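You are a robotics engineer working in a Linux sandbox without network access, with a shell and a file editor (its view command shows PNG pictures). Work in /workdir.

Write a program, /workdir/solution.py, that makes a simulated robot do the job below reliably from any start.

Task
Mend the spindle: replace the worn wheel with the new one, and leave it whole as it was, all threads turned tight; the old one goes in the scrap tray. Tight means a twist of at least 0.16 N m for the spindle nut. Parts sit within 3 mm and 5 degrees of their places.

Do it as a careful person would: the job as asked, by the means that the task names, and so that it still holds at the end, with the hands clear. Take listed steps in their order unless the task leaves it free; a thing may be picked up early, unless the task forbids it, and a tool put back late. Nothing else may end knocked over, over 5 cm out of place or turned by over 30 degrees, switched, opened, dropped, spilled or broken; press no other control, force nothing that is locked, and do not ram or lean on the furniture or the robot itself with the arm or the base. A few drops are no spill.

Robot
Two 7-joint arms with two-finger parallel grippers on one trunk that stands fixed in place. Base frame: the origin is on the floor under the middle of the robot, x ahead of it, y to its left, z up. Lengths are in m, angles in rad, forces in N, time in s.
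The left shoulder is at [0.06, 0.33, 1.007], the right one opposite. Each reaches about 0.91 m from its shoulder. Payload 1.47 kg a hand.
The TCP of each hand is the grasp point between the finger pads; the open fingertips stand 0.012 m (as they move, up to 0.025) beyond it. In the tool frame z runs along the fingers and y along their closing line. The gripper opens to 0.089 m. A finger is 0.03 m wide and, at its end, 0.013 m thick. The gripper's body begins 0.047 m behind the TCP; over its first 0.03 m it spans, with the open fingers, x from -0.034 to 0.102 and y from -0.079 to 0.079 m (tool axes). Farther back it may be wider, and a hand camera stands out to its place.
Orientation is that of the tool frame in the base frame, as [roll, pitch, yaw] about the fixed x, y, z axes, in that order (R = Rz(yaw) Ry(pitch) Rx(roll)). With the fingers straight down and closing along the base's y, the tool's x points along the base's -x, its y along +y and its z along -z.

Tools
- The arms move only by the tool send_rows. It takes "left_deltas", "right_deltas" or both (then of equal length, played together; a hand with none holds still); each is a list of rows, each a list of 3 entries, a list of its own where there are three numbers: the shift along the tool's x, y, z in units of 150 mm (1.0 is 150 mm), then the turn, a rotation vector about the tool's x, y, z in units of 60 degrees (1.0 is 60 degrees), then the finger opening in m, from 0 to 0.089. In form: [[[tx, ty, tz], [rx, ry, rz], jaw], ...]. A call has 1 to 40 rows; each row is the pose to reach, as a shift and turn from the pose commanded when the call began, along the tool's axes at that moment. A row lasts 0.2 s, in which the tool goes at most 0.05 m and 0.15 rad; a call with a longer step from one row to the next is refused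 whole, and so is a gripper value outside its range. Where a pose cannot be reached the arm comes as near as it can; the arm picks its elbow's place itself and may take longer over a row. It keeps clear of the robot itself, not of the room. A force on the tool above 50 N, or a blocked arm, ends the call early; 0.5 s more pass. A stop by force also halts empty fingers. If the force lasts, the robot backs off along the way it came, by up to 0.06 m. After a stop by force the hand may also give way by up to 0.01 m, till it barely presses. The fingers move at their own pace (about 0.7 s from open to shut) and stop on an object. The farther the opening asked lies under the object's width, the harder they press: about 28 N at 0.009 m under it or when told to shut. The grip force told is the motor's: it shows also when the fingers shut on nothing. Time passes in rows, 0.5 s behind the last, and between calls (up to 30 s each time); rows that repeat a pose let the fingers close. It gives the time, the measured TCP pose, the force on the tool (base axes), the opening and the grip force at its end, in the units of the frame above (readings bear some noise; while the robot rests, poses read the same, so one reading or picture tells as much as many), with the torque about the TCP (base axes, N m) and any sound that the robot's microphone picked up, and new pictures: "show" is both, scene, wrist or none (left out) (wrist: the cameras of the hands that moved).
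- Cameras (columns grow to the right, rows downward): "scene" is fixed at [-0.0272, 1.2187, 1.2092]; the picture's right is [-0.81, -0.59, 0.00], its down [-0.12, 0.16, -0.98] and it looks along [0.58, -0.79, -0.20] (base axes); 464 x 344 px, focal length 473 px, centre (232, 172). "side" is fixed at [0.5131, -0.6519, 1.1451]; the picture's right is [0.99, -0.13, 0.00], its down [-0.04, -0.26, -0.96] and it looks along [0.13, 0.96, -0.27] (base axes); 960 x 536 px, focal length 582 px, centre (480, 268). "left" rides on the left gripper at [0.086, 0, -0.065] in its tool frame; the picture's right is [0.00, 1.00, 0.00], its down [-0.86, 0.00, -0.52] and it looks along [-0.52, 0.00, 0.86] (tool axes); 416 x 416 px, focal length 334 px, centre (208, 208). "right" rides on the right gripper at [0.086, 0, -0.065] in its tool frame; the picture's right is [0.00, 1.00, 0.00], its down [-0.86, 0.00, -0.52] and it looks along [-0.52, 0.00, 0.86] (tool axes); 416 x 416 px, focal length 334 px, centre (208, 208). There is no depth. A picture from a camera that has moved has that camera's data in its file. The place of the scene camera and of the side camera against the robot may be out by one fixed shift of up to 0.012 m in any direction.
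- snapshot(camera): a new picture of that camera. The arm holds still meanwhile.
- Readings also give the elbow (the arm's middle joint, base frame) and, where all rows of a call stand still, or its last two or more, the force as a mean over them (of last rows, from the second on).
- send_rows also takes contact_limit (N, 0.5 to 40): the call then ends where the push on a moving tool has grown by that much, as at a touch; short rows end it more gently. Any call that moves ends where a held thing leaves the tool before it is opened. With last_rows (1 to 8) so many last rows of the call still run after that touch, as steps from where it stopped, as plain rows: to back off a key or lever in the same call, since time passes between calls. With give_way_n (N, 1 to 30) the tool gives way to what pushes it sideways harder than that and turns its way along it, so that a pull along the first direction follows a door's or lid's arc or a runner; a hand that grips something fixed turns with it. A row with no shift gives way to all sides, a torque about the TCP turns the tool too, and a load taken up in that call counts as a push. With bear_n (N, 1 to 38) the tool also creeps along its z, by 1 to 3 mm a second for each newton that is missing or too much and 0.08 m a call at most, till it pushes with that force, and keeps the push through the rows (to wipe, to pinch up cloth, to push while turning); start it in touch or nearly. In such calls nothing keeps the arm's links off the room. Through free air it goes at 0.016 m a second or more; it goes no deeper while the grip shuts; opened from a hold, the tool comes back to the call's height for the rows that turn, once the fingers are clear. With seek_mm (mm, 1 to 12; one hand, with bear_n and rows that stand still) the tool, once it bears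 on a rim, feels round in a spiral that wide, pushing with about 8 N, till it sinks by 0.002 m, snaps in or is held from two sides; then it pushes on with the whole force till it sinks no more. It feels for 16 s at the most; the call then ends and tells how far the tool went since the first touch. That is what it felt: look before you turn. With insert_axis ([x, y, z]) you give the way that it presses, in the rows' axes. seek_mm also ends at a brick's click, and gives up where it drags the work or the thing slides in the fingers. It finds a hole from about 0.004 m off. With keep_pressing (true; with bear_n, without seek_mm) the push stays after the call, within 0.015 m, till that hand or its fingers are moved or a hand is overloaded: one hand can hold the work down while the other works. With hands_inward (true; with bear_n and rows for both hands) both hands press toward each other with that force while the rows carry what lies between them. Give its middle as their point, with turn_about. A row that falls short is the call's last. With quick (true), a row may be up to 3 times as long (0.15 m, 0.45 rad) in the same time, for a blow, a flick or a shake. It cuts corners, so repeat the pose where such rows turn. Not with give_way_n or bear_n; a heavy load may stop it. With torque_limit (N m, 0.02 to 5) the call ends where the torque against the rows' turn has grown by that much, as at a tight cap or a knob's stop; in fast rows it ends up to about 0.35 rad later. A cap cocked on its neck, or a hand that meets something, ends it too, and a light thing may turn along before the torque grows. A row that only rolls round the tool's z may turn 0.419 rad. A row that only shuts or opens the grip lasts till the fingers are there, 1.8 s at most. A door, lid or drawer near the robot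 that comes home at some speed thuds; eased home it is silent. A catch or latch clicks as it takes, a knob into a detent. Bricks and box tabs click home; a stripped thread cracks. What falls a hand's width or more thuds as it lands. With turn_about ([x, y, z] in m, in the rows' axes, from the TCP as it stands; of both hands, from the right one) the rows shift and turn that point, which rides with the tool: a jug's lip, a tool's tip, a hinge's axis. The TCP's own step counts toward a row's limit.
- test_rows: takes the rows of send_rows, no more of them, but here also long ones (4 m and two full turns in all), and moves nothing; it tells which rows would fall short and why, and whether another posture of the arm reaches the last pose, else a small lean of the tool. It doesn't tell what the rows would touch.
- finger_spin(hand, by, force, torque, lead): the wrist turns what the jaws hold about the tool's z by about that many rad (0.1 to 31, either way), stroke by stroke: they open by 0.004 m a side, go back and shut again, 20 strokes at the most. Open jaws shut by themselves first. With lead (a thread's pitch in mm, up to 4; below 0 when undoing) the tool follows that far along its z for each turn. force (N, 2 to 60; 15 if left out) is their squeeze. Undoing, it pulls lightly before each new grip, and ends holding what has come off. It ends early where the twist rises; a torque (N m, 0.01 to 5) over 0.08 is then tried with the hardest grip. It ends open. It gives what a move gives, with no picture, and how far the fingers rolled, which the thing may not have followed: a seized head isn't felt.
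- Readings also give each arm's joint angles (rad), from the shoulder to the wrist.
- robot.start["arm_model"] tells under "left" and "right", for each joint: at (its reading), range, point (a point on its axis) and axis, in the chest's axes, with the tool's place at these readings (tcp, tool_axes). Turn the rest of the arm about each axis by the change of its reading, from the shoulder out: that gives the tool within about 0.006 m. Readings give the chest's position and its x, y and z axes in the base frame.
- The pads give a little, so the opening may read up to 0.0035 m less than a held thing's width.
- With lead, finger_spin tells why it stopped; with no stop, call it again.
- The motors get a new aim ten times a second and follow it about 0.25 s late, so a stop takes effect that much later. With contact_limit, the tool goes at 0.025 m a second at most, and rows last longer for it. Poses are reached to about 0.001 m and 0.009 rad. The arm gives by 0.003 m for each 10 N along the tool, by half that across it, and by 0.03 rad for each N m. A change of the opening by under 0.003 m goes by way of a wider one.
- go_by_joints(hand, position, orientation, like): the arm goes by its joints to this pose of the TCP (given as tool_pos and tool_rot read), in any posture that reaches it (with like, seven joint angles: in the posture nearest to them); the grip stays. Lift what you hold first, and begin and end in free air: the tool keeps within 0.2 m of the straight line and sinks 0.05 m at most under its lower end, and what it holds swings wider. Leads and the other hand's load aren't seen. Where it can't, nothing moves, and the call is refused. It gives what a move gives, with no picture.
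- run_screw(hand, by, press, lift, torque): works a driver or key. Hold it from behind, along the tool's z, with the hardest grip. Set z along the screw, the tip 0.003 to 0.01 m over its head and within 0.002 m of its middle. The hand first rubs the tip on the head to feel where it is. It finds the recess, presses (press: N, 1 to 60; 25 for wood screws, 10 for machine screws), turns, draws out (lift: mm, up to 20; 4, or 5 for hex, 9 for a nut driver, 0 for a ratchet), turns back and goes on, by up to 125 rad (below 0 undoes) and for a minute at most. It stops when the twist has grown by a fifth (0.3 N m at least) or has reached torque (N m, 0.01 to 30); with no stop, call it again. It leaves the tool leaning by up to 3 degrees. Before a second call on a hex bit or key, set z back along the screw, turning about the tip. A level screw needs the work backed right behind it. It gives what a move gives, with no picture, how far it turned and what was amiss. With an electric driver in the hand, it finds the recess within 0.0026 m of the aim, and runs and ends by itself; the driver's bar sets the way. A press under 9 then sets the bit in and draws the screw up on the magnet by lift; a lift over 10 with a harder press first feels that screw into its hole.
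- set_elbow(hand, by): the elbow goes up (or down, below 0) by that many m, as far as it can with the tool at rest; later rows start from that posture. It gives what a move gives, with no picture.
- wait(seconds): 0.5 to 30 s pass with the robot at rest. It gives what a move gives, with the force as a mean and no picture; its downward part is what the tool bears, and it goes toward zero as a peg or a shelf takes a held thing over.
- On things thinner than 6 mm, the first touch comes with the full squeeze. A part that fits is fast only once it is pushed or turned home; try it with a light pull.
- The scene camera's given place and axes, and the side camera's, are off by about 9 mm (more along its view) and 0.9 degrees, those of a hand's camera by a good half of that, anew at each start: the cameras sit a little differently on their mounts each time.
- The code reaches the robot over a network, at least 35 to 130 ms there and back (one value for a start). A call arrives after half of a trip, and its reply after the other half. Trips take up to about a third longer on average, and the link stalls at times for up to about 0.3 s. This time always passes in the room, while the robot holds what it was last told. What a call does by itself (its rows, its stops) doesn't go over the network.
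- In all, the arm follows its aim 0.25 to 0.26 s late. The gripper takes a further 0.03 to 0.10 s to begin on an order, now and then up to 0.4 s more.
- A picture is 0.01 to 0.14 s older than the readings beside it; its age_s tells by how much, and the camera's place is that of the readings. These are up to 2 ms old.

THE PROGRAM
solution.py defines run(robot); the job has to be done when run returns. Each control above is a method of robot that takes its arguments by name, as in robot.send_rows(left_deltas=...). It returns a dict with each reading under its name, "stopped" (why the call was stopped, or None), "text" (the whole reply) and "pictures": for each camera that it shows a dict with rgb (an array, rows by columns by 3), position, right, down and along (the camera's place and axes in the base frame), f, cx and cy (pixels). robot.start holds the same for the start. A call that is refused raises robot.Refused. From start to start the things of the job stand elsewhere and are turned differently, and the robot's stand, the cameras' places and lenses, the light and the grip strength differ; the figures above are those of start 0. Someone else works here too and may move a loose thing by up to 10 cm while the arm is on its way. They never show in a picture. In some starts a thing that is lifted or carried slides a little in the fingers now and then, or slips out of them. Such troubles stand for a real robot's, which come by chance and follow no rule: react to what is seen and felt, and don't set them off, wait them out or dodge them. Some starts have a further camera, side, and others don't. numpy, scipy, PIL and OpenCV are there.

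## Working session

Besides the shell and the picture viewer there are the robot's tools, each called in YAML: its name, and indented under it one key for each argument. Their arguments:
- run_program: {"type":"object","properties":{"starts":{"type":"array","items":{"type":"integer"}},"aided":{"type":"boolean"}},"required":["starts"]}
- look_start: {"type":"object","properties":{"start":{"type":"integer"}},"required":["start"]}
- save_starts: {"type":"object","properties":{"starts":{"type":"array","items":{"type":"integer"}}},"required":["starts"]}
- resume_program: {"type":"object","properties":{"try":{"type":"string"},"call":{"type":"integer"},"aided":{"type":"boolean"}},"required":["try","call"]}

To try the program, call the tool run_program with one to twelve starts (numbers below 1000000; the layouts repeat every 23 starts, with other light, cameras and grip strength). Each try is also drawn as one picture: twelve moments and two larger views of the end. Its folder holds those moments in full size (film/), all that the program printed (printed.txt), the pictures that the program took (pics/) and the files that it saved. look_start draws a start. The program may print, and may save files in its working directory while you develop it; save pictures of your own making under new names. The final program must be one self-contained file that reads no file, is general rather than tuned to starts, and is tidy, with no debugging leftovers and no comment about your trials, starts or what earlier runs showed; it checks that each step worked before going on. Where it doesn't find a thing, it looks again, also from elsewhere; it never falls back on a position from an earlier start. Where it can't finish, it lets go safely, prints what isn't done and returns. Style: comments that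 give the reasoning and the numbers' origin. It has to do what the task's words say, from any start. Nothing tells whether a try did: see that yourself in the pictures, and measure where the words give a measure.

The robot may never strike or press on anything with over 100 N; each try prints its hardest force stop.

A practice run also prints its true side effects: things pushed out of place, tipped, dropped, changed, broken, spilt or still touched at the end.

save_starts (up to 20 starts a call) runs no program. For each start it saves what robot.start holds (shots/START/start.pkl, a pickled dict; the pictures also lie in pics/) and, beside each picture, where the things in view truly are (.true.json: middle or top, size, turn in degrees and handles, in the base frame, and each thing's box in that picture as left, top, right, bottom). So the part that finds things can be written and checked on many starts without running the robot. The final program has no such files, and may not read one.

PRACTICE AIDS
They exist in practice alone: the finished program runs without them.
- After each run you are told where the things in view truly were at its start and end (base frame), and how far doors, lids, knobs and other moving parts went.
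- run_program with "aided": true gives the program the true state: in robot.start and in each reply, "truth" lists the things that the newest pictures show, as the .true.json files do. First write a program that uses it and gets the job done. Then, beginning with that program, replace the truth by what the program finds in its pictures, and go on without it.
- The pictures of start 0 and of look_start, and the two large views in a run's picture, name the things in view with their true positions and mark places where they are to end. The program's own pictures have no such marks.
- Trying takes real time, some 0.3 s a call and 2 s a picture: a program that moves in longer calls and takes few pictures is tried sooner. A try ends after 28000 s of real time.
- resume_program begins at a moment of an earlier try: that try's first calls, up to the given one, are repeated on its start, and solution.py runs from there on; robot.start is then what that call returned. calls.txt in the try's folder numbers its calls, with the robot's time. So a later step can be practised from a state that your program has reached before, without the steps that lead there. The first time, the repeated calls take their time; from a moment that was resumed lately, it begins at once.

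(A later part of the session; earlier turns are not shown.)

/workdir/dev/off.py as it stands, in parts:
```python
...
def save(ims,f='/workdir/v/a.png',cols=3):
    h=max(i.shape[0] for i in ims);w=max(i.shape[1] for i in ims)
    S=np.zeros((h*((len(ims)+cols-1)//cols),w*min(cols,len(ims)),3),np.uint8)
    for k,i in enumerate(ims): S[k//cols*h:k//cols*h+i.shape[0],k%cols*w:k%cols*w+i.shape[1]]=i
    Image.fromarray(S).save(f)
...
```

```bash
cd /workdir && cat src/e_job.py
```

```text
# ---------------------------------------------------------------- the job

TRAVEL = 0.245          # TCP over the bench: a carried hood's pins then clear the bare spindle by 3 cm
NADIR = 0.54            # the lean at which the hand camera looks straight down
TIGHT = 0.28            # N m; well over the 0.16 that is asked
TRIES = 6

# How far a fit may be expected to take a thing (x, y, z, then turns about them, in its own frame).
ON_GROUND = (0.02, 0.02, 0.001, 0.02, 0.02, 0.3)
IN_FINGERS = (0.005, 0.001, 0.005, 0.02, 0.15, 0.02)
ON_SPINDLE = (0.001, 0.001, 0.01, 0.03, 0.03, 0.03)


class Job:
    def __init__(self, robot):
        self.robot = robot
        self.arm = None
        self.spindle = None
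        self.frames = {}            # where each thing that is not in the hand was last seen
        self.held = None            # the part in the hand,
        self.in_hand = None         # and its frame in the tool's
        self.table = None           # map: the bench top
        self.bench = None           # map: where it is bare
        self.clutter = None         # map: the height of things that are no part of the job

    # ------------------------------------------------------------ what is where

    @property
    def level(self):
        return self.spindle[2, 3]

    def seat(self, part):
        return self.spindle @ part.seat

    def site(self, part):
        frame = self.frames[part]
        if part is not TRAY and apart(frame, self.seat(part)) < 0.02 and frame[2, 3] > self.level + 0.1:
            return 'spindle'
        if TRAY in self.frames and np.abs(at(inv(self.frames[TRAY]), frame[:3, 3])[:2]).max() < 0.05:
            return 'tray'
        return 'bench'

    def target(self, part, site):
        """The frame that a part is to have at a site; on the bench any will do."""
        if site == 'tray':
            return upright(self.frames[TRAY][:3, 3] + (0, 0, TRAY_FLOOR), 0)
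        return self.seat(part) if site == 'spindle' else None

    def bodies(self, but=None):
        """All that is known to stand about, save one thing."""
        found = placed(self.spindle, SPINDLE)
        for thing, frame in self.frames.items():
            if thing is not but:
                found += placed(frame, TRAY_WALLS if thing is TRAY else thing.bodies)
        return found

    def load(self, view):
        return placed(view.tool @ self.in_hand, self.held.bodies) if self.held else []

    def heights(self, but=None):
        heights = self.clutter.copy()
        for body in self.bodies(but):
            heights = np.maximum(heights, footprint([body]) * np.float32(body[:, 2].max()))
        return heights

    # ------------------------------------------------------------ getting about

    def over(self, frame):
        return raised(frame, max(0.0, self.level + TRAVEL - frame[2, 3]))

    def check_hold(self):
        """The pads may read up to 3.5 mm under the part's width."""
        if self.held and abs(self.arm.reading('width') - self.held.width + 0.001) > 0.004:
            part, self.held = self.held, None
            raise Trouble(f'the {part.name} is not in the fingers')

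    def go(self, goal, **options):
        stopped = self.arm.move(goal, **options)
        self.check_hold()
        if stopped:
            raise Trouble(f"a move was stopped: {self.arm.reply['stopped']}")

    def travel(self, goal):
        """Straight up, across above everything, straight down."""
        arm = self.arm
        if np.linalg.norm(self.over(arm.aim) - arm.aim) > 0.001:
            self.go(self.over(arm.aim))
        top = self.over(goal)
        yaws = [wrap(heading(frame) - arm.bearing(frame[:3, 3])) for frame in (arm.aim, top)]
        if abs(yaws[0] - yaws[1]) > 2.6:
            # The short way round would run the last joint into its end.
            self.go(pose(arm.aim[:3, 3]) @ hand_down(arm.bearing(arm.aim[:3, 3]), 0.3))
        self.go(top)
        arm.settle(top)
        self.check_hold()
        if top[2, 3] > goal[2, 3]:
            self.go(goal)

    def usable(self, part, options):
        """Of (cost, tool pose, part's frame) options those in reach that keep the hand clear, the best first."""
        heights, points = self.heights(part), hand_points(part.width)
        # The fingers need no margin in height: they come down by touch, just over what the part lies on.
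        body = points[:, 2] <= -0.047
        margins = [(cv2.dilate(heights, disc(margin / CELL)), margin, surcharge)
                   for margin, surcharge in ((0.012, 0.0), (0.006, 0.6), (0.003, 1.5))]
        under_wrist = cv2.dilate(heights, disc(WRIST / CELL))
        ranked = []
        for cost, tool, frame in options:
            slack = min(self.arm.slack(tool), self.arm.slack(self.over(tool)))
            wrist = self.arm.wrist(tool)
            if slack < 0.004 or wrist[2] - WRIST < under_wrist[cells(wrist)]:
                continue
            hand = at(tool, points)
            for grown, margin, surcharge in margins:
                if np.all(hand[:, 2] > grown[cells(hand)] + margin * body):
                    # A nearly straight arm moves slowly and coarsely, so 15 mm of slack are preferred.
                    ranked.append((cost + surcharge + 60 * max(0.0, 0.015 - slack), tool, frame))
                    break
        return [option[1:] for option in sorted(ranked, key=lambda option: option[0])]

    def turns(self, frame):
        """The frame turned about the vertical to every 5 degrees, each with a cost that favours the spindle's heading."""
        for yaw in np.radians(np.arange(-175, 181, 5)):
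            turn = heading(self.spindle) + yaw - heading(frame)
            yield 0.4 * abs(yaw), upright(frame[:3, 3], turn) @ pose(-frame[:3, 3]) @ frame

    def plan_release(self, part, in_hand, target):
        """The tool's pose that has the part at the target and the part's frame there, or None."""
        keyed = part is HOOD and target[2, 3] > self.level + 0.1
        turns = [(0.0, target)] if keyed else self.turns(target)
        plans = self.usable(part, [(cost, frame @ inv(in_hand), frame) for cost, frame in turns])
        return plans[0] if plans else None

    def plan_grip(self, part, target):
        """The tool's pose, and the part's frame in it: if it can be, a grip that also serves at the target."""
        frame = self.frames[part]
        leans = np.radians([0, 10, 20, 30, 35, 40, 45, 50])
        if part is HOOD:
            options = [(abs(yaw) + 2 * abs(lean - leans[1]), frame @ grip_on(part, yaw, lean), frame)
                       for yaw in np.arange(-11, 13) * math.pi / 12 for lean in leans]
        else:
            options = [(cost + 2 * lean, turned @ grip_on(part, 0, lean), turned)
                       for cost, turned in self.turns(frame) for lean in leans]
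        grips = []
        for tool, frame in self.usable(part, options):
            in_hand = inv(tool) @ frame
            if not any(np.allclose(in_hand, other) for _, other in grips):
                if target is None or self.plan_release(part, in_hand, target):
                    return tool, in_hand
                grips.append((tool, in_hand))
        if not grips:
            raise Trouble(f'there is no clear way for the hand to the {part.name}')
        return grips[0]

    # ------------------------------------------------------------ finding the spindle, mapping the bench

    def aimed(self, point, distance, yaw, lean):
        """The tool pointing at a point, leaning toward the shoulder; yaw is counted from the arm's own direction."""
        return upright(point, self.arm.bearing(point)) @ pose(turn=(0, -lean, 0)) @ hand_down(yaw) @ pose((0, 0, -distance))

    def take_arm(self, point):
        """The nearer arm goes over this point with its elbow up; the other makes room."""
        arms = sorted((Arm(self.robot, hand) for hand in ('left', 'right')),
                      key=lambda arm: np.linalg.norm(arm.shoulder - point))
        self.arm, idle = arms
        x, y, _ = idle.shoulder
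        idle.move(pose((x + 0.3 - idle.aim[0, 3], 1.3 * y - idle.aim[1, 3], 0)) @ idle.aim)

    def find_spindle(self):
        views = [View(picture) for picture in self.robot.start['pictures'].values()]
        for point in sight_hood(views):
            if self.arm is None:
                self.take_arm(point)
            # From 0.2 m off the hand is safe even if the point is several cm wrong.
            for yaw in (-1.2, 0.0, 1.2):
                goal = self.aimed(point, 0.2, yaw, 0.45)
                if self.arm.slack(goal) < 0.01:
                    continue
                self.arm.settle(goal, self.arm.elbow_up(goal))
                view = self.arm.look()
                near = np.linalg.norm(GRID - point[:2], axis=2) < 0.2
                for frame in candidates(view, HOOD, point[2] - 0.75 * HOOD.height, view.hidden(), near):
                    frame = pose((0, 0, point[2] - frame[2, 3])) @ frame @ pose(turn=(0, 0.28, 0))
                    share = 0.0
                    for search in (20, 6, 0):
                        frame, share = fit(view, HOOD.contours, frame, (0.03, 0.03, 0.03, 0.002, 0.002, 0.3), view.hidden(), search)
                    if share > FITS:
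                        self.spindle = upright(frame[:3, 3], heading(frame)) @ inv(HOOD.seat)
                        return view
        raise GiveUp('the spindle was not found')

    def stations(self):
        """Poses from which the camera looks straight down on the bench from 0.45 m, overlapping by more than half."""
        for y in (0.3, 0.1, -0.1, -0.3):
            tool = self.spindle @ pose((-0.06, y, 0.35)) @ hand_down(0, NADIR)
            if self.arm.slack(tool) > 0.01:
                yield tool

    def survey(self):
        views = [self.find_spindle()]
        hood = at(self.spindle, (0.0, 0.0, 0.17))
        # Views from all round part the camera's level offset from the spindle's place; leaning ones, its height.
        for distance, yaw, lean in ((0.09, -2.3, 0.1), (0.14, -1.1, 0.3), (0.08, 0.0, 0.1), (0.08, 0.0, 0.6),
                                    (0.09, 1.1, 0.1), (0.14, 2.3, 0.3), (0.10, 1.3, 0.5)):
            self.go(self.aimed(hood, distance, yaw, lean))
            views.append(self.arm.look())
        for tool in self.stations():
            self.go(tool)
            views.append(self.arm.look())
        self.spindle, self.arm.mount, share = calibrate(views, self.spindle)
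        if share < FITS:
            raise GiveUp('the spindle does not look as it should')
        self.frames = {part: self.seat(part) for part in (HOOD, NUT, FLANGE, WORN_WHEEL)}
        self.bench = np.any([view.plan(view.colour('bench'), self.level) for view in views], 0)
        for thing in (TRAY, NEW_WHEEL):
            if not any(self.spot(view, thing) for view in views[::-1]):
                raise GiveUp(f'the {thing.name} was not found')
        self.map_clutter(views)

    def map_clutter(self, views):
        """Whatever else stands on the bench: a point is empty if some picture shows the bench through it."""
        bench = cv2.morphologyEx(self.bench.astype(np.uint8), cv2.MORPH_OPEN, disc(2))
        known = cv2.dilate(footprint(self.bodies() + placed(self.frames[TRAY], TRAY.bodies)).astype(np.uint8), disc(4))
        # Stains are closed over.
        self.bench = cv2.morphologyEx(bench | known, cv2.MORPH_CLOSE, disc(5)) > 0
        self.table = paint(bench.shape, [np.argwhere(self.bench)[:, ::-1]])
        solid = cv2.erode(self.table, disc(5)) > self.bench
        through = [view.colour('bench') for view in views]
        self.clutter = np.full(bench.shape, self.level, np.float32)
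        for height in (0.015, 0.03, 0.05, 0.075, 0.1, 0.15, 0.2):
            self.clutter[solid] = self.level + height
            points = np.c_[GRID[solid], np.full(solid.sum(), self.level + height)]
            solid[solid] = ~np.any([view.lookup(mask, points) for view, mask in zip(views, through)], 0)

    # ------------------------------------------------------------ finding a thing

    def ground(self, point):
        """The height of what a part that lies at this point rests on."""
        if footprint(placed(self.spindle, [BASE_PLATE]))[cells(point)]:
            return self.level + BASE_PLATE[:, 2].max()
        if TRAY in self.frames and footprint(placed(self.frames[TRAY], TRAY.bodies))[cells(point)]:
            return self.level + TRAY_FLOOR
        return self.level

    def spot(self, view, thing, near=None):
        """Find a thing that lies on the bench or in the tray in this picture."""
        others = [body for other, frame in self.frames.items() if other not in (thing, TRAY)
                  for body in placed(frame, other.bodies)]
        hidden = view.hidden(placed(self.spindle, SPINDLE[1:]) + others + self.load(view))
        plate = view.mask(placed(self.spindle, [BASE_PLATE]), 2)
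        # Printed pictures and things on the floor have no bench next to them.
        beside = view.plan(view.colour('bench') | view.colour('red') | plate, self.level).astype(np.float32)
        allowed = cv2.blur(beside, (2 * round(thing.radius / CELL) + 9,) * 2) > 0.25
        allowed &= np.linalg.norm(GRID - self.spindle[:2, 3], axis=2) < 0.55
        for frame in candidates(view, thing, self.level, hidden | (plate if thing is NUT else False), allowed):
            if thing is not TRAY:
                frame = raised(frame, self.ground(frame[:3, 3]) - self.level)
            frame, share = fit(view, thing.contours, frame, ON_GROUND, hidden)
            if share > FITS:
                self.frames[thing] = frame
                return True
        return False

    def on_spindle(self, part, above=0.0):
        """Look whether the part is on the spindle, about this far over its seat; if so its frame is noted."""
        self.travel(self.spindle @ pose((0, 0, TRAVEL - 0.03 * (part is not HOOD))) @ hand_down(0, 0.1))
        view = self.arm.look()
        hidden = view.hidden([] if part is HOOD else placed(self.spindle, [COLUMN, drum(0.005, 0.135, SHAFT_TIP)]))
        frame, share = fit(view, part.contours, raised(self.seat(part), above), ON_SPINDLE, hidden)
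        if share > FITS:
            self.frames[part] = frame
        return share > FITS

    def search(self, thing):
        """Look for a thing whose place is not known: on the spindle, then all over the bench."""
        self.frames.pop(thing, None)
        if thing is not TRAY and self.on_spindle(thing):
            return
        for tool in self.stations():
            self.travel(tool)
            if self.spot(self.arm.look(), thing):
                return
        raise Trouble(f'the {thing.name} is nowhere to be seen')

    # ------------------------------------------------------------ taking up

    def close_on(self, part, tool, in_hand):
        if self.arm.touch(tool) and self.arm.aim[2, 3] > tool[2, 3] + 0.003:
            raise Trouble(f'the fingers met something over the {part.name}')
        self.arm.move(jaw=0.0)
        self.held, self.in_hand = part, in_hand
        del self.frames[part]
        self.check_hold()

    def unscrew(self):
        """The nut is some six turns on.  The hand drifts as it spins, so it is set anew every two."""
        for _ in range(8):
            tool = self.frames[NUT] @ grip_on(NUT, 0, 0)
            self.arm.settle(raised(tool, 0.04))
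            self.go(tool, jaw=NUT.width + SPARE)
            self.arm.spin(-2, 0.6)
            if self.arm.says('come off'):
                self.arm.jaw = 0.0
                self.held, self.in_hand = NUT, inv(grip_on(NUT, 0, 0))
                del self.frames[NUT]
                self.go(raised(self.arm.aim, 0.04), step=0.01)
                self.arm.settle(raised(tool, 0.05))
                return
            self.arm.jaw = NUT.width + SPARE
            self.go(raised(self.arm.aim, 0.04))
            self.frames[NUT] = raised(self.seat(NUT), min(NUT_LOOSE, self.frames[NUT][2, 3] - self.seat(NUT)[2, 3] + 2 * PITCH))
        raise GiveUp('the spindle nut does not come off')

    def take_up(self, part, target):
        self.arm.jaw = min(OPEN, part.width + SPARE)
        if self.site(part) == 'spindle':
            tool, in_hand = self.plan_grip(part, target)
            self.travel(raised(tool, 0.03))
            if part is NUT:
                return self.unscrew()
        else:
            # Someone may have moved it: look on the way down, and again until it is where the hand is aimed.
            for _ in range(TRIES):
                before = self.frames[part]
                self.travel(raised(self.plan_grip(part, target)[0], 0.06 + (part is HOOD) * 0.01))
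                if not self.spot(self.arm.look(), part):
                    self.search(part)
                elif apart(before, self.frames[part]) < 0.012:
                    break
            else:
                raise Trouble(f'the {part.name} does not stay where it was seen')
            tool, in_hand = self.plan_grip(part, target)
            if np.linalg.norm(tool[:3, :3] - self.arm.aim[:3, :3]) > 0.5:
                self.travel(raised(tool, 0.04))
        self.go(raised(tool, 0.025))
        self.close_on(part, tool, in_hand)
        self.go(raised(self.arm.aim, 0.05), step=0.008)

    # ------------------------------------------------------------ putting down

    def measure_hold(self, view):
        """Where the held part lies in the fingers now."""
        part = self.held
        results = [fit(view, part.contours, view.tool @ self.in_hand @ pose(turn=(0, swing, 0)), IN_FINGERS, view.hidden(), 18)
                   for swing in (0.0, -0.2, 0.2)]
        frame, share = max(results, key=lambda result: result[1])
        if share > FITS:
            self.in_hand = inv(view.tool) @ frame
        return share > FITS

    def free_spots(self, part):
        """Resting frames on bare bench, best first: roomy, beside the spindle, and well within reach."""
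        free = self.bench & (self.heights() <= self.level + 1e-4)
        free &= ~footprint(placed(self.frames[TRAY], TRAY.bodies))
        room = CELL * cv2.distanceTransform(free.astype(np.uint8), cv2.DIST_L2, 5) - part.radius
        stretch = np.linalg.norm(GRID - self.arm.shoulder[:2], axis=2)
        inland = CELL * cv2.distanceTransform(self.table, cv2.DIST_L2, 5)
        score = (np.minimum(room, 0.05) + 0.5 * np.minimum(inland, 0.13) - np.maximum(0, stretch - 0.63)
                 - 0.15 * np.linalg.norm(GRID - self.spindle[:2, 3], axis=2) - 10 * (room < 0.015))
        for _ in range(8):
            cell = np.unravel_index(score.argmax(), score.shape)
            if score[cell] > -1:
                yield upright((*GRID[cell], self.level), heading(self.spindle)) @ pose(-part.middle) @ part.rest
            score[np.linalg.norm(GRID - GRID[cell], axis=2) < 0.05] = -10

    def is_bare(self, view, part, frame):
        under = cv2.dilate(footprint(placed(frame, part.bodies)).astype(np.uint8), disc(7)) > 0
        shown = view.plan(~view.hidden(self.load(view) + placed(self.spindle, SPINDLE)), self.level)
        return np.sum(under & shown & ~view.plan(view.colour('bench'), self.level)) * CELL ** 2 < 0.0004

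    def release_at(self, target):
        plan = self.plan_release(self.held, self.in_hand, target)
        if plan is None:
            raise BadGrip(f'the grip on the {self.held.name} does not serve where it is to go')
        return plan

    def let_go(self, frame):
        part, self.held = self.held, None
        self.frames[part] = frame
        self.go(self.arm.aim, jaw=part.width + 0.012)
        self.go(raised(self.arm.aim, 0.06), step=0.015)

    def lower(self, tool, target):
        part = self.held
        self.travel(raised(tool, 0.03))
        self.measure_hold(self.arm.look())
        tool = target @ inv(self.in_hand)
        self.go(raised(tool, 0.012))
        touched = self.arm.touch(raised(tool, -0.01))
        self.check_hold()
        if not touched or self.arm.aim[2, 3] > tool[2, 3] + 0.006:
            raise Trouble(f'the {part.name} did not come down where it should')
        self.let_go(target)
        if not self.spot(self.arm.look(), part):
            self.search(part)

    def put_on_bench(self):
        part = self.held
        for target in self.free_spots(part):
            plan = self.plan_release(part, self.in_hand, target)
            if plan:
                self.travel(self.over(plan[0]))
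                if self.is_bare(self.arm.look(), part, plan[1]):
                    return self.lower(*plan)
        raise Trouble(f'there is no free spot for the {part.name}')

    def put_in_tray(self):
        for _ in range(TRIES):
            before = self.frames[TRAY]
            self.travel(raised(self.release_at(self.target(self.held, 'tray'))[0], 0.13))
            if not self.spot(self.arm.look(), TRAY):
                self.search(TRAY)
            elif apart(before, self.frames[TRAY]) < 0.012:
                return self.lower(*self.release_at(self.target(self.held, 'tray')))
        raise Trouble('the scrap tray does not stay where it was seen')

    # ------------------------------------------------------------ putting together

    def gap(self, seat):
        """How far the held part is over its seat."""
        return (self.arm.felt() @ self.in_hand)[2, 3] - seat[2, 3]

    def put_on_shaft(self):
        part = self.held
        loose = NUT_LOOSE if part is NUT else 0.0
        tool, seat = self.release_at(raised(self.seat(part), loose))
        clear = self.level + SHAFT_TIP - seat[2, 3]
        self.travel(raised(tool, clear + 0.02))
        if not self.measure_hold(self.arm.look()):
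            raise BadGrip(f'the {part.name} cannot be made out in the fingers')
        tool = seat @ inv(self.in_hand)
        self.go(raised(tool, clear + 0.005))
        self.arm.touch(raised(tool, -0.004))
        # It may stand on the shaft's tip or on the shoulder under the thread; feeling round finds the way on.
        for _ in range(2):
            self.check_hold()
            if self.gap(seat) > 0.0025:
                self.arm.bear(6, seek_mm=4)
        self.check_hold()
        if self.gap(seat) > 0.0025:
            raise Trouble(f'the {part.name} does not go down the shaft')
        self.let_go(seat)
        if not self.on_spindle(part, loose):
            self.search(part)

    def put_on_column(self):
        tool, seat = self.release_at(self.seat(HOOD))
        # From 45 mm up the camera sees the column's holes under the hood, so both are measured in one picture.
        self.travel(raised(tool, 0.045))
        view = self.arm.look()
        if not self.measure_hold(view):
            raise BadGrip('the dust hood cannot be made out in the fingers')
        column, share = fit(view, COLUMN_CONTOURS, self.spindle, (0.001, 0.001, 0.0005, 1e-4, 1e-4, 0.005),
                            view.hidden(self.load(view)), 0)
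        tool = self.arm.aim @ inv(view.tool) @ (column if share > FITS else self.spindle) @ HOOD.seat @ inv(self.in_hand)
        self.go(raised(tool, 0.015))
        self.arm.touch(raised(tool, -0.003))
        self.check_hold()
        # The pins are 9 mm long.  A wider spiral than 2 mm would slide them off the column's top.
        if self.gap(seat) > 0.005:
            self.arm.bear(12, seek_mm=2)
        if self.gap(seat) > 0.005:
            raise Trouble('the pins of the dust hood miss their holes')
        for force in (12, 20):
            if not self.arm.says('snap'):
                self.arm.bear(force)
        self.let_go(seat)
        if not self.on_spindle(HOOD):
            self.search(HOOD)

    def tighten(self):
        for _ in range(8):
            tool = pose((0, 0, self.frames[NUT][2, 3] - self.seat(NUT)[2, 3])) @ self.seat(NUT) @ grip_on(NUT, 0, 0)
            self.arm.settle(raised(tool, 0.04))
            self.go(tool, jaw=NUT.width + SPARE)
            self.arm.spin(2, TIGHT)
            tight = self.arm.says('rose to the torque')
            self.arm.jaw = NUT.width + SPARE
            self.go(raised(self.arm.aim, 0.04))
            self.arm.settle(raised(tool, 0.04))
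            if not self.on_spindle(NUT, self.frames[NUT][2, 3] - self.seat(NUT)[2, 3]):
                raise GiveUp('the spindle nut is no longer on the shaft')
            if tight:
                return
        raise GiveUp('the spindle nut does not get tight')

    # ------------------------------------------------------------ the steps

    def put(self, site):
        try:
            if site == 'tray':
                return self.put_in_tray()
            if site == 'spindle':
                return self.put_on_column() if self.held is HOOD else self.put_on_shaft()
        except BadGrip as trouble:
            print(f'Setting it down for a new grip: {trouble}.')
        return self.put_on_bench()

    def bring(self, part, site):
        """Take a part to the bench, the tray or the spindle, from wherever it is or gets to."""
        for _ in range(TRIES):
            try:
                if not self.held and part not in self.frames:
                    self.search(part)
                if not self.held and self.site(part) != site:
                    self.take_up(part, self.target(part, site))
                if self.held:
                    self.put(site)
                if self.site(part) == site:
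                    return
            except Trouble as trouble:
                print(f'Trying again: {trouble}.')
                self.arm.move(self.over(self.arm.aim), jaw=None if self.held else OPEN, step=0.015)
                self.arm.settle(self.arm.aim)
        raise GiveUp(f'the {part.name} could not be brought to the {site}')

    def steps(self):
        yield 'find the spindle, the new wheel and the tray', self.survey
        for part in (HOOD, NUT, FLANGE):
            yield f'take off the {part.name}', lambda part=part: self.bring(part, 'bench')
        yield 'scrap the worn wheel', lambda: self.bring(WORN_WHEEL, 'tray')
        for part in (NEW_WHEEL, FLANGE, NUT):
            yield f'put on the {part.name}', lambda part=part: self.bring(part, 'spindle')
        yield 'tighten the spindle nut', self.tighten
        yield 'put on the dust hood', lambda: self.bring(HOOD, 'spindle')

    def withdraw(self):
        """Set down what is still held, and take the hand up and back from the work."""
        if self.held:
            try:
                self.put_on_bench()
            except Trouble as trouble:
                print(f'Not set down: {trouble}.')
        if self.spindle is not None:
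            self.arm.move(self.over(self.arm.aim))
            self.arm.move(self.spindle @ pose((-0.15, 0, 0.36)) @ hand_down(0, NADIR))


def run(robot):
    job = Job(robot)
    steps = list(job.steps())
    try:
        while steps:
            steps[0][1]()
            steps.pop(0)
    except (GiveUp, Trouble, robot.Refused) as reason:
        print(f'Stopped: {reason}.')
        print('Not done: ' + '; '.join(name for name, _ in steps) + '.')
    job.withdraw()
```

```bash
cd /workdir && cat dev/dbg.py dev/off.py dev/build.sh dev/last.sh; ls runs | tail -20; nproc; free -g
```

```text
# ======== development hooks
import pickle as _pk, functools as _ft, traceback as _tb, time as _time
np.set_printoptions(precision=1, suppress=True, linewidth=170)
_L = {'truth': {}, 'views': [], 'job': None, 'n': 0, 'fits': []}
class _Proxy:
    def __init__(s, r): s.r = r; s.start = r.start; s.Refused = r.Refused; s.note(r.start)
    def note(s, rep):
        for t in rep.get('truth', []) or []: _L['truth'][t['name']] = dict(t, n=_L['n'])
    def __getattr__(s, k):
        def call(**kw):
            _L['n'] += 1
            try: rep = getattr(s.r, k)(**kw)
            except s.Refused as e:
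                _log('   REFUSED', k, e); raise
            s.note(rep)
            ex = [x for x in rep['text'].split('\n') if not x.startswith(('left_', 'right_', 'clock', 'chest', 'left joints allow', 'right joints allow'))]
            ex = [x[:170].replace("the force on the tool changed by as much as was asked; the commanded pose now lies on the row's line, as far along as the tool got", 'touch') for x in ex if x.strip()]
            if ex and k != 'snapshot':
                h = _L['job'].arm.hand if _L['job'].arm else 'left'
                _log('   #%d' % _L['n'], k, {a: b for a, b in kw.items() if a in ('bear_n', 'seek_mm', 'by')}, rep.get(h + '_tool_pos'), rep.get(h + '_width'), rep.get(h + '_force'), ex)
            return rep
        return call
_f = None
def _log(*a):
    print(*a, file=_f, flush=True)
def _err(name, frame):
    t = _L['truth'].get({'scrap tray': 'scrap'}.get(name, name))
    if not t: return ''
    if name == 'scrap tray': return 'err %s' % ((frame[:3, 3] + (0, 0, 0.004) - t['top']) * 1000)
    c = {'dust hood': (-0.023, 0, -0.0025), 'spindle nut': (0, 0, 0.01), 'clamp flange': (0, 0, 0.005)}.get(name, (0, 0, 0.008))
    return 'err %s true %s tilt %s/%.1f age %d' % ((at(frame, c) - t['centre']) * 1000, t['centre'], t.get('tilt'), math.degrees(tilt(frame)), _L['n'] - t['n'])
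def _wrap(cls, name, after=None, before=False):
    fn = getattr(cls, name)
    @_ft.wraps(fn)
    def w(self, *a, **k):
        ar = [getattr(x, 'name', x) for x in a if isinstance(x, (Thing, str))]
        if before: _log('#%d' % _L['n'], name, ar)
        out = fn(self, *a, **k)
        if after: after(self, a, out)
        return out
    setattr(cls, name, w)
for _n in ('bring', 'take_up', 'search', 'put_on_bench', 'put_in_tray', 'put_on_shaft', 'put_on_column', 'tighten', 'withdraw'): _wrap(Job, _n, before=True)
def _shares():
    s = [round(float(x[-1]), 2) for x in _L['fits'][_L.get('k', 0):]]; _L['k'] = len(_L['fits']); return s
_wrap(Job, 'spot', lambda s, a, o: _log('  #%d spot' % _L['n'], a[1].name, o, _shares(), _err(a[1].name, s.frames[a[1]]) if o else _err(a[1].name, np.eye(4))))
_wrap(Job, 'on_spindle', lambda s, a, o: _log('  #%d on_spindle' % _L['n'], a[0].name, o, _shares(), ('off seat %s ' % ((s.frames[a[0]] - s.seat(a[0]))[:3, 3] * 1000) + _err(a[0].name, s.frames[a[0]])) if o else _err(a[0].name, s.seat(a[0]))))
_wrap(Job, 'measure_hold', lambda s, a, o: _log('  #%d hold' % _L['n'], s.held.name, o, _shares(), s.in_hand[:3, 3] * 1000, 'rot', np.degrees(Rotation.from_matrix(s.in_hand[:3, :3] @ np.diag([1, -1, -1])).as_rotvec()), _err(s.held.name, a[0].tool @ s.in_hand)))
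_wrap(Job, 'plan_grip', lambda s, a, o: _log('  grip yaw %.0f lean %.0f' % (math.degrees(wrap(heading(o[0]) - heading(s.spindle))), 180 - math.degrees(tilt(o[0]))), o[1][:3, 3] * 1000))
_wrap(Job, 'is_bare', lambda s, a, o: _log('  bare', o, at(inv(s.spindle), a[2][:3, 3]) * 1000))
_wrap(Job, 'gap', lambda s, a, o: _log('  gap %.1f' % (o * 1000)))
_wrap(Job, 'find_spindle', lambda s, a, o: _log('first', _shares(), s.spindle[:3, 3] * 1000, '%.1f' % math.degrees(heading(s.spindle))))
def _sv(s, a, o):
    d = inv(CAMERA) @ s.arm.mount
    _log('spindle', s.spindle[:3, 3] * 1000, '%.2f' % math.degrees(heading(s.spindle)), 'cal', d[:3, 3] * 1000, Rotation.from_matrix(d[:3, :3]).as_rotvec() * 1000)
    im = np.dstack([np.clip((s.heights() - s.level) * 1200, 0, 255), s.bench * 120, (s.heights() > s.level + 1e-4) * 160]).astype(np.uint8)
    cv2.imwrite('map.png', im[::-1, ::-1, ::-1])
_wrap(Job, 'survey', _sv)
_fit0 = fit
def fit(view, contours, start, spread, hidden, search=10):
    o = _fit0(view, contours, start, spread, hidden, search)
    name = [t.name for t in (HOOD, NUT, FLANGE, WORN_WHEEL, NEW_WHEEL, TRAY) if t.contours is contours] + ['column']
    _L['fits'].append((view.n, name[0], start, spread, np.packbits(hidden), search, o[0], o[1]))
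    return o
_cal0 = calibrate
def calibrate(v, s):
    o = _cal0(v, s); _log('calibration share %.2f' % o[2]); _L['cal'] = (len(v), s, o); return o
_look0 = Arm.look
def _look(self):
    v = _look0(self); v.n = len(_L['views'])
    _L['views'].append(dict(rgb=v.rgb.astype(np.uint8), f=v.focal, cx=v.centre[0] + .5, cy=v.centre[1] + .5, tool=v.tool, width=v.width, call=_L['n'], aim=self.aim,
                            truth={k: t for k, t in _L['truth'].items() if t['n'] == _L['n']}))
    return v
Arm.look = _look
_init0 = Job.__init__
def _init(self, r): _init0(self, r); _L['job'] = self
Job.__init__ = _init
_print0 = print
def print(*a, **k):
    _print0(*a, **k)
    if 'file' not in k: _print0('>>>', '#%d' % _L['n'], *a, file=_f, flush=True)
_run0 = run
def run(robot):
    global _f
    _f = open('log.txt', 'w'); t = _time.process_time()
    try: _run0(_Proxy(robot))
    except Exception:
        print(_tb.format_exc()[-900:])
    j = _L['job']
    _log('calls', _L['n'], 'cpu %.0f' % (_time.process_time() - t))
    _pk.dump(dict(views=_L['views'], fits=_L['fits'], cal=_L.get('cal'), spindle=j.spindle, mount=j.arm.mount if j.arm else None), open('data.pkl', 'wb'))
import sys; sys.path.insert(0,'/workdir/dev')
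from m import *
import m, pickle, glob
from PIL import Image
np.set_printoptions(precision=2,suppress=True,linewidth=160)
TH={t.name:t for t in (HOOD, NUT, FLANGE, WORN_WHEEL, NEW_WHEEL, TRAY)}
def rundir(r): return glob.glob('/workdir/runs/%s*'%r)[0] if not r.startswith('/') else r
def load(r):
    D=pickle.load(open(rundir(r)+'/data.pkl','rb')); V=[]
    for d in D['views']:
        v=View(d,d['tool'],D['mount'] if D['mount'] is not None else CAMERA,d['width']); v.call=d['call']; v.truth=d['truth']; v.aim=d['aim']; V.append(v)
    return D,V
def img(v,sc=2,txt=''):
    im=cv2.resize(v.rgb.astype(np.uint8),None,fx=sc,fy=sc,interpolation=cv2.INTER_CUBIC)
    cv2.putText(im,'#%d %s'%(v.call,txt),(3,14),0,0.5,(255,0,255),1); return im
def dots(im,uv,sc,col=(255,0,255),r=1):
    for p in uv: cv2.circle(im,tuple(np.round((p+.5)*sc-.5).astype(int).tolist()),r,col,-1)
def hulls(im,v,bodies,sc,col=(0,255,255)):
    for b in bodies: cv2.polylines(im,[np.round(cv2.convexHull(((v.project(b)+.5)*sc-.5).astype(np.float32))).astype(np.int32)],True,col,1)
def save(ims,f='/workdir/v/a.png',cols=3):
    h=max(i.shape[0] for i in ims);w=max(i.shape[1] for i in ims)
    S=np.zeros((h*((len(ims)+cols-1)//cols),w*min(cols,len(ims)),3),np.uint8)
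    for k,i in enumerate(ims): S[k//cols*h:k//cols*h+i.shape[0],k%cols*w:k%cols*w+i.shape[1]]=i
    Image.fromarray(S).save(f)
def overlay(v,name,frame,hidden,sc=2,txt=''):
    im=img(v,sc,txt)
    for c in (TH[name].contours if name in TH else COLUMN_CONTOURS):
        p,n=trace(v,c,frame,hidden); dots(im,v.project(at(frame,p)),sc,r=0 if sc<1.5 else 1)
    return im
if __name__=='__main__':
    D,V=load(sys.argv[1]); calls=[int(x) for x in sys.argv[4:]]; sc=float(sys.argv[2]); ims=[]
    for k,v in enumerate(V):
        if v.call in calls:
            F=[f for f in D['fits'] if f[0]==k]
            if F:
                f=max(F,key=lambda f:f[-1]); ims.append(overlay(v,f[1],f[6],np.unpackbits(f[4]).reshape(v.shape)>0,sc,'%s %.2f'%(f[1],f[-1])))
            else: ims.append(img(v,sc))
    save(ims,cols=int(sys.argv[3]))
def job_of(r):
    D,V=load(r); s=int(rundir(r).split('start')[-1])%23
    class R: Refused=Exception
    R.start=pickle.load(open('/workdir/shots/%d/start.pkl'%s,'rb')); R.start['arm_model']=pickle.load(open('/workdir/dev/arm_model0.pkl','rb'))
    j=Job(R); j.arm=Arm(R,'right' if s in (5,13) else 'left'); j.spindle=D['spindle']; j.arm.mount=D['mount']
    views=V[:D['cal'][0]]
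    j.frames={p:j.seat(p) for p in (HOOD,NUT,FLANGE,WORN_WHEEL)}
    j.bench=np.any([view.plan(view.colour('bench'), j.level) for view in views], 0)
    for t in (TRAY,NEW_WHEEL): any(j.spot(v,t) for v in views[::-1])
    j.map_clutter(views)
    return j,D,V
cd /workdir
cat src/a_head.py src/b_things.py src/c_vision.py src/d_arm.py src/e_job.py > dev/m.py
if [ "$1" = final ]; then cp dev/m.py solution.py; else cat dev/m.py dev/dbg.py > solution.py; fi
python3 -c "import ast;ast.parse(open('/workdir/solution.py').read())" && wc -l solution.py
ls -d /workdir/runs/* | sort | tail -${1:-1}
003_start0
004_start0
005_start0
006_start0
007_start0
008_start0
009_start0
009_start3
010_start0
011_start0
012_start0
013_start0
014_start0
015_start0
015_start13
016_start13
2
               total        used        free      shared  buff/cache   available
Mem:               3           0           3           0           0           3
Swap:              0           0           0
```

```bash
cd /workdir && ls runs/015_start13 runs/016_start13 shots/13 shots/13/pics; cat runs/015_start13/log.txt | cut -c1-200 | tail -40; cat shots/13/pics/*scene*.true.json | head -80
```

```text
runs/015_start13:
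calls.txt
data.pkl
film
film.png
log.txt
map.png
pics
printed.txt
solution.py

runs/016_start13:
calls.txt
film
film.png
hand.pkl
pics
printed.txt
solution.py

shots/13:
pics
start.pkl

shots/13/pics:
000_left.json
000_left.png
000_left.true.json
000_right.json
000_right.png
000_right.true.json
000_scene.json
000_scene.png
000_scene.true.json
000_side.json
000_side.png
000_side.true.json
  bare True [   1.6 -142.2    0. ]
  #91 hold spindle nut True [0.85, 0.52, 0.85] [-0.3  0.1 29.4] rot [ 0.  -0.3  0. ] err [-0.3  0.5  1.3] true [0.613, -0.388, 0.777] tilt 0/0.3 age 0
   #93 send_rows {} [0.6123, -0.3871, 0.7701] 0.0317 [0.7, 0.2, 0.3] ['stopped in row 4 (right hand): touch']
  #97 spot spindle nut False [0.37] err [-612.  388. -740.] true [0.612, -0.388, 0.75] tilt 0/0.0 age 0
#97 search ['spindle nut']
  #104 on_spindle spindle nut False [0.43] err [ 99.1 102.  141.5] true [0.612, -0.388, 0.75] tilt 0/0.0 age 0
  #109 spot spindle nut True [1.0] err [ 0.6 -1.3 -0.4] true [0.612, -0.388, 0.75] tilt 0/0.0 age 0
#109 bring ['clamp flange', 'bench']
#109 take_up ['clamp flange']
  grip yaw 0 lean 0 [ 0.  0. 26.]
#116 put_on_bench []
  bare True [ -83.3 -141.9    0. ]
  #126 hold clamp flange True [0.68, 0.68, 0.45] [-1.3  0.1 26. ] rot [ 0.2 -0.9 -0. ] err [-0.6 -0.2  0.4] true [0.551, -0.325, 0.774] tilt 0/0.8 age 0
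   #128 send_rows {} [0.553, -0.3265, 0.7661] 0.0379 [-0.4, 0.0, -0.4] ['stopped in row 4 (right hand): touch']
  #132 spot clamp flange True [0.98] err [-0.4  0.9  0.1] true [0.553, -0.326, 0.745] tilt 0/0.5 age 0
#132 bring ['worn wheel', 'tray']
#132 take_up ['worn wheel']
  grip yaw 0 lean 0 [ 0.   0.  23.2]
#140 put_in_tray []
  #146 spot scrap tray True [0.85] err [-0.8  1.8 -1.3]
  #152 hold worn wheel True [0.67, 0.42, 0.56] [-1.6  0.1 24. ] rot [-0.7 -1.4 -0. ] err [-1.8  2.  -2. ] true [0.456, -0.455, 0.781] tilt 1/1.6 age 0
   #154 send_rows {} [0.4573, -0.456, 0.7658] 0.0581 [0.0, 0.7, -0.9] ['stopped in row 4 (right hand): touch']
  #158 spot worn wheel True [0.87] err [-0.5  0.9 -1.4] true [0.458, -0.456, 0.752] tilt 0/0.1 age 0
#158 bring ['new wheel', 'spindle']
#158 take_up ['new wheel']
>>> #158 Trying again: there is no clear way for the hand to the new wheel.
#160 take_up ['new wheel']
>>> #160 Trying again: there is no clear way for the hand to the new wheel.
#162 take_up ['new wheel']
>>> #162 Trying again: there is no clear way for the hand to the new wheel.
#164 take_up ['new wheel']
>>> #164 Trying again: there is no clear way for the hand to the new wheel.
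#166 take_up ['new wheel']
>>> #166 Trying again: there is no clear way for the hand to the new wheel.
#168 take_up ['new wheel']
>>> #168 Trying again: there is no clear way for the hand to the new wheel.
>>> #170 Stopped: the new wheel could not be brought to the spindle.
>>> #170 Not done: put on the new wheel; put on the clamp flange; put on the spindle nut; tighten the spindle nut; put on the dust hood.
#170 withdraw []
calls 172 cpu 24
{"time_s": 0.0, "things": [{"name": "backing flange", "centre": [0.711, -0.286, 0.82], "size": [0.042, 0.042, 0.01], "yaw": -135.0, "tilt": 0, "foot_top_z": [0.815, 0.825], "box": [161, 250, 181, 256]}, {"name": "sanding drum", "centre": [0.711, -0.286, 0.834], "size": [0.05, 0.05, 0.018], "yaw": -135.0, "tilt": 0, "foot_top_z": [0.825, 0.843], "box": [158, 237, 183, 254]}, {"name": "new wheel", "centre": [0.882, -0.285, 0.748], "size": [0.058, 0.058, 0.016], "yaw": -138.0, "tilt": 0, "foot_top_z": [0.74, 0.756], "box": [74, 281, 104, 307]}, {"name": "clamp flange", "centre": [0.711, -0.286, 0.876], "size": [0.038, 0.038, 0.01], "yaw": -135.0, "tilt": 0, "foot_top_z": [0.871, 0.881], "box": [160, 222, 179, 234]}, {"name": "spindle nut", "centre": [0.711, -0.286, 0.892], "size": [0.032, 0.032, 0.02], "yaw": -135.0, "tilt": 0, "foot_top_z": [0.882, 0.902]}, {"name": "dust hood", "centre": [0.72, -0.295, 0.909], "size": [0.1, 0.097, 0.054], "yaw": -135.0, "tilt": 0, "foot_top_z": [0.882, 0.936], "box": [128, 191, 187, 227]}, {"name": "worn wheel", "centre": [0.711, -0.286, 0.863], "size": [0.058, 0.058, 0.016], "yaw": -135.0, "tilt": 0, "foot_top_z": [0.855, 0.871], "box": [155, 222, 185, 243]}, {"name": "scrap", "top": [0.456, -0.456, 0.744], "size": [0.122, 0.122], "yaw": -135.0}, {"name": "scrap tray", "centre": [0.456, -0.456, 0.755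], "size": [0.13, 0.13, 0.03], "yaw": -135.0, "tilt": 0, "foot_top_z": [0.74, 0.77], "box": [221, 183, 284, 228]}]}
```

look_start:
  start: 13

```text
clock: 0.0
left_tool_pos: [0.3914, -0.0255, 1.0905]
left_tool_rot: [-3.141, 0.0, 3.141]
left_force: [0.4, 0.9, -0.3]
left_moment: [-0.01, 0.01, 0.0]
left_width: 0.0891
left_grip_force: 0.0
left_joint angles: [0.538, 0.026, 0.288, 1.656, -0.007, 1.459, -2.314]
left_elbow: [0.1017, 0.2885, 1.3007]
right_tool_pos: [0.3645, -0.4611, 1.1268]
right_tool_rot: [-3.141, 0.001, 3.14]
right_force: [-0.4, -0.4, -0.2]
right_moment: [0.01, 0.0, 0.0]
right_width: 0.0886
right_grip_force: 0.0
right_joint angles: [-1.065, -0.548, 0.452, 2.025, 0.229, 1.62, 2.48]
right_elbow: [0.0248, -0.2206, 1.2785]
chest position: [-0.0, -0.0, 1.0066]
chest axes: [[1.0, 0.0004, 0.0], [-0.0004, 1.0, 0.0], [0.0, 0.0, 1.0]]
pictures: runs/017_start13/pics/000_scene.png, runs/017_start13/pics/000_right.png, runs/017_start13/pics/000_left.png, runs/017_start13/pics/000_side.png
```

```bash
cd /workdir && python3 -c "
from PIL import Image
ims=[Image.open('runs/017_start13/pics/000_%s.png'%n).convert('RGB') for n in ('scene','side')]
ims[0]=ims[0].resize((ims[0].width*2,ims[0].height*2))
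m=Image.open('runs/015_start13/map.png').convert('RGB')
S=Image.new('RGB',(1900,1100)); S.paste(ims[0],(0,0)); S.paste(ims[1],(930,0)); S.paste(m,(0,690)); S.save('v/a.png')"; python3 dev/stats.py 2>/dev/null | head -40; cat dev/stats.py
```

```text
0 [('l', [86.4, 0.8, -64.2], 334, [0.4074, 0.3315, 1.1992]), ('r', [86.6, -2.5, -64.7], 334, [0.3907, -0.0263, 1.1932])] [[94, 111, 94], [206, 157, 51], [48, 68, 105], [129, 41, 37]] ['scene', 'right', 'left', 'side']
1 [('l', [87.2, 1.1, -66.0], 334, [0.3295, 0.2122, 1.1812]), ('r', [84.8, -0.1, -65.1], 334, [0.3747, -0.111, 1.1877])] [[123, 146, 131], [238, 189, 68], [49, 64, 101], [175, 66, 64]] ['scene', 'right', 'left', 'side']
2 [('l', [86.1, 0.3, -63.2], 334, [0.2963, 0.2546, 1.212]), ('r', [88.2, 1.2, -64.0], 334, [0.4609, -0.0457, 1.1256])] [[81, 100, 89], [183, 147, 73], [42, 59, 96], [122, 40, 39]] ['scene', 'right', 'left', 'side']
3 [('l', [86.3, -0.8, -64.0], 334, [0.3193, 0.2282, 1.2182]), ('r', [87.2, -0.0, -66.0], 334, [0.3838, -0.0761, 1.2106])] [[99, 118, 104], [217, 170, 67], [45, 64, 101], [146, 51, 48]] ['scene', 'right', 'left', 'side']
4 [('l', [85.7, -1.0, -64.7], 334, [0.3388, 0.1966, 1.1803]), ('r', [86.7, 0.6, -65.7], 334, [0.3833, -0.0798, 1.1111])] [[128, 152, 137], [246, 198, 77], [53, 70, 109], [180, 68, 66]] ['scene', 'right', 'left', 'side']
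5 [('l', [86.1, 0.1, -64.7], 334, [0.3169, -0.0431, 1.1536]), ('r', [87.3, 1.3, -65.2], 334, [0.3327, -0.4194, 1.1288])] [[126, 151, 134], [252, 198, 75], [39, 57, 93], [185, 80, 78]] ['scene', 'right', 'left', 'side']
6 [('l', [87.9, 0.4, -65.1], 334, [0.2988, 0.2537, 1.1735]), ('r', [86.3, -0.4, -64.5], 334, [0.3192, -0.0246, 1.2058])] [[120, 137, 120], [247, 186, 59], [49, 65, 103], [168, 59, 56]] ['scene', 'right', 'left', 'side']
7 [('l', [86.2, 1.9, -64.6], 334, [0.3, 0.2501, 1.1841]), ('r', [87.5, 0.6, -64.2], 334, [0.3199, -0.0298, 1.2089])] [[111, 134, 123], [239, 188, 71], [52, 68, 110], [160, 58, 58]] ['scene', 'right', 'left', 'side']
8 [('l', [84.1, -0.3, -59.8], 334, [0.3058, 0.2433, 1.1589]), ('r', [86.9, -0.3, -64.8], 334, [0.3821, -0.0866, 1.1897])] [[142, 172, 157], [254, 221, 75], [62, 84, 137], [215, 84, 83]] ['scene', 'right', 'left', 'side']
9 [('l', [85.1, -0.5, -63.1], 334, [0.3371, 0.1979, 1.1732]), ('r', [86.9, 0.2, -63.8], 334, [0.3805, -0.0948, 1.1147])] [[91, 120, 107], [201, 168, 56], [43, 64, 103], [130, 51, 49]] ['scene', 'right', 'left', 'side']
10 [('l', [86.0, 2.6, -63.7], 334, [0.3773, 0.266, 1.1194]), ('r', [85.3, -2.0, -65.2], 334, [0.3766, -0.1065, 1.1557])] [[91, 109, 99], [190, 147, 57], [43, 62, 104], [134, 43, 43]] ['scene', 'right', 'left', 'side']
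11 [('l', [86.2, -0.5, -63.7], 334, [0.3327, 0.2071, 1.2192]), ('r', [87.6, -0.8, -65.2], 334, [0.3772, -0.1064, 1.1237])] [[117, 143, 128], [245, 194, 70], [55, 73, 112], [160, 60, 58]] ['scene', 'right', 'left', 'side']
12 [('l', [87.4, -0.1, -63.9], 334, [0.3913, 0.3537, 1.1245]), ('r', [85.3, 0.9, -64.7], 334, [0.318, -0.0369, 1.155])] [[108, 135, 121], [222, 175, 51], [45, 63, 101], [120, 38, 37]] ['scene', 'right', 'left', 'side']
13 [('l', [88.1, 2.0, -64.4], 334, [0.3914, -0.0255, 1.0905]), ('r', [86.5, -0.5, -66.1], 334, [0.3645, -0.4611, 1.1268])] [[92, 112, 98], [195, 156, 55], [40, 58, 91], [137, 60, 57]] ['scene', 'right', 'left', 'side']
14 [('l', [86.1, 1.4, -61.5], 334, [0.3339, 0.2043, 1.1974]), ('r', [85.8, -1.4, -65.8], 334, [0.3765, -0.1069, 1.1826])] [[160, 188, 166], [254, 227, 96], [69, 94, 148], [227, 90, 85]] ['scene', 'right', 'left', 'side']
15 [('l', [87.6, 1.0, -65.5], 334, [0.3574, 0.2943, 1.1472]), ('r', [84.9, -0.7, -62.9], 334, [0.3811, -0.0916, 1.1814])] [[136, 162, 142], [253, 208, 74], [59, 82, 124], [174, 60, 55]] ['scene', 'right', 'left', 'side']
16 [('l', [86.1, -0.8, -62.8], 334, [0.3959, 0.2399, 1.1122]), ('r', [87.0, -0.1, -64.8], 334, [0.3887, -0.0533, 1.2046])] [[98, 120, 110], [211, 165, 47], [44, 65, 108], [133, 42, 40]] ['scene', 'right', 'left', 'side']
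17 [('l', [85.7, 0.4, -64.9], 334, [0.3129, 0.2348, 1.184]), ('r', [86.5, 0.6, -64.9], 334, [0.3786, -0.1003, 1.1651])] [[97, 120, 104], [208, 164, 52], [44, 64, 99], [141, 52, 49]] ['scene', 'right', 'left', 'side']
18 [('l', [86.9, -0.3, -63.8], 334, [0.3152, 0.2324, 1.2037]), ('r', [85.4, -0.2, -65.1], 334, [0.3179, -0.0351, 1.1426])] [[127, 158, 146], [245, 201, 76], [54, 73, 113], [172, 67, 67]] ['scene', 'right', 'left', 'side']
19 [('l', [86.7, 0.6, -63.3], 334, [0.3225, 0.2219, 1.1502]), ('r', [85.6, 1.4, -64.7], 334, [0.3768, -0.1055, 1.1759])] [[138, 153, 126], [254, 201, 75], [61, 75, 108], [192, 66, 59]] ['scene', 'right', 'left', 'side']
20 [('l', [87.2, -2.0, -65.1], 334, [0.3981, 0.3158, 1.1958]), ('r', [86.8, 0.2, -64.5], 334, [0.3182, -0.0405, 1.1727])] [[126, 153, 143], [249, 212, 98], [52, 73, 114], [149, 54, 50]] ['scene', 'right', 'left', 'side']
21 [('l', [84.1, 0.4, -63.5], 334, [0.3312, 0.2053, 1.1905]), ('r', [86.0, -0.2, -64.8], 334, [0.3773, -0.1052, 1.1571])] [[117, 147, 131], [242, 202, 88], [53, 74, 116], [168, 66, 63]] ['scene', 'right', 'left', 'side']
22 [('l', [88.2, -1.5, -64.2], 334, [0.367, 0.2831, 1.1251]), ('r', [87.1, 0.2, -64.9], 334, [0.3908, -0.0323, 1.1915])] [[84, 107, 94], [179, 146, 53], [40, 64, 106], [131, 47, 44]] ['scene', 'right', 'left', 'side']
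{'left': {'at': [1.67237, -0.86324, -0.78941, 1.63991, -0.66637, 2.08183, -2.41606], 'range': [[-3.05433, 3.05433], [-2.02458, 2.05949], [-3.05433, 3.05433], [-0.05236, 3.15905], [-3.05433, 3.05433], [-1.65806, 3.10669], [-3.05433, 3.05433]], 'point': [[0.06, 0.33, 0.0], [0.06, 0.33, 0.0], [0.0826, 0.5515, 0.1904], [0.1172, 0.5238, 0.2185], [0.3504, 0.3814, 0.4392], [0.3504, 0.3814, 0.4392], [0.4072, 0.331, 0.3422]], 'axis': [[0.0, 0.0, -1.0], [0.9949, -0.1013, 0.0], [-0.077, -0.756, -0.65], [0.7474, 0.3877, -0.5395], [-0.653, 0.5782, -0.4891], [0.6631, 0.7485, -0.0005], [0.0004, 0.0003, 1.0]], 'slides': [False, False, False, False, False, False, False], 'tcp': [0.4071, 0.3309, 0.1924], 'tool_axes': [[-1.0, -0.0005, 0.0004], [-0.0005, 1.0, -0.0003], [-0.0004, -0.0003, -1.0]]}, 'right': {'at': [0.51033, -0.0096, 0.23021, 1.39626, 0.0014, 1.75371, -2.40157], 'range': [[-3.05433, 3.05433], [-2.02458, 2.05949], [-3.05433, 3.05433], [-0.05236, 3.15905], [-3.05433, 3.05433], [-1.65806, 3.10669], [-3.05433, 3.05433]], 'point': [[0.06, -0.33, 0.0], [0.06, -0.33, 0.0], [0.0576, -0.3314, 0.293], [0.0963, -0.2959, 0.2935], [0.3342, -0.0781, 0.4322], [0.3342, -0.0781, 0.4322], [0.3904, -0.0268, 0.3353]], 'axis': [[0.0, 0.0, 1.0], [-0.4884, 0.8726, 0.0], [-0.0083, -0.0047, 1.0], [-0.6746, 0.7382, -0.0022], [0.7255, 0.6636, 0.1827], [-0.6748, 0.738, -0.0008], [0.0011, -0.0001, -1.0]], 'slides': [False, False, False, False, False, False, False], 'tcp': [0.3906, -0.0268, 0.1855], 'tool_axes': [[-1.0, -0.0007, -0.0011], [-0.0007, 1.0, -0.0001], [0.0011, -0.0001, -1.0]]}}
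import sys; sys.path.insert(0,'dev')
from vis import *
import pickle
for s in range(23):
    st=pickle.load(open(f'shots/{s}/start.pkl','rb'))
    out=[]
    for h in ('left','right'):
        p=st['pictures'][h]; v=View(p)
        T=np.eye(4); T[:3,:3]=Rot.from_euler('xyz',st[h+'_tool_rot']).as_matrix(); T[:3,3]=st[h+'_tool_pos']
        M=np.linalg.inv(T)@v.nom
        out.append((h[0],np.round(M[:3,3]*1000,1).tolist(),round(p['f']),st[h+'_tool_pos']))
    h='right' if s in (5,13) else 'left'
    v=View(st['pictures'][h]); r=v.rgb.reshape(-1,3)
    g=r[(r[:,1]>r[:,0]*1.05)&(r[:,1]>r[:,2]*0.95)&(r[:,1]>50)]
    y=r[(r[:,0]>r[:,2]*1.8)&(r[:,1]>r[:,2]*1.6)&(r[:,1]>120)]
    b=r[(r[:,2]>r[:,0]*1.6)&(r[:,2]>r[:,1]*1.2)&(r[:,2]>60)]
    e=r[(r[:,0]>r[:,1]*1.9)&(r[:,0]>90)]
    print(s,out,[np.median(a,0).astype(int).tolist() if len(a) else None for a in (g,y,b,e)], list(st['pictures']))
m=pickle.load(open('dev/arm_model0.pkl','rb')); print(m)
```

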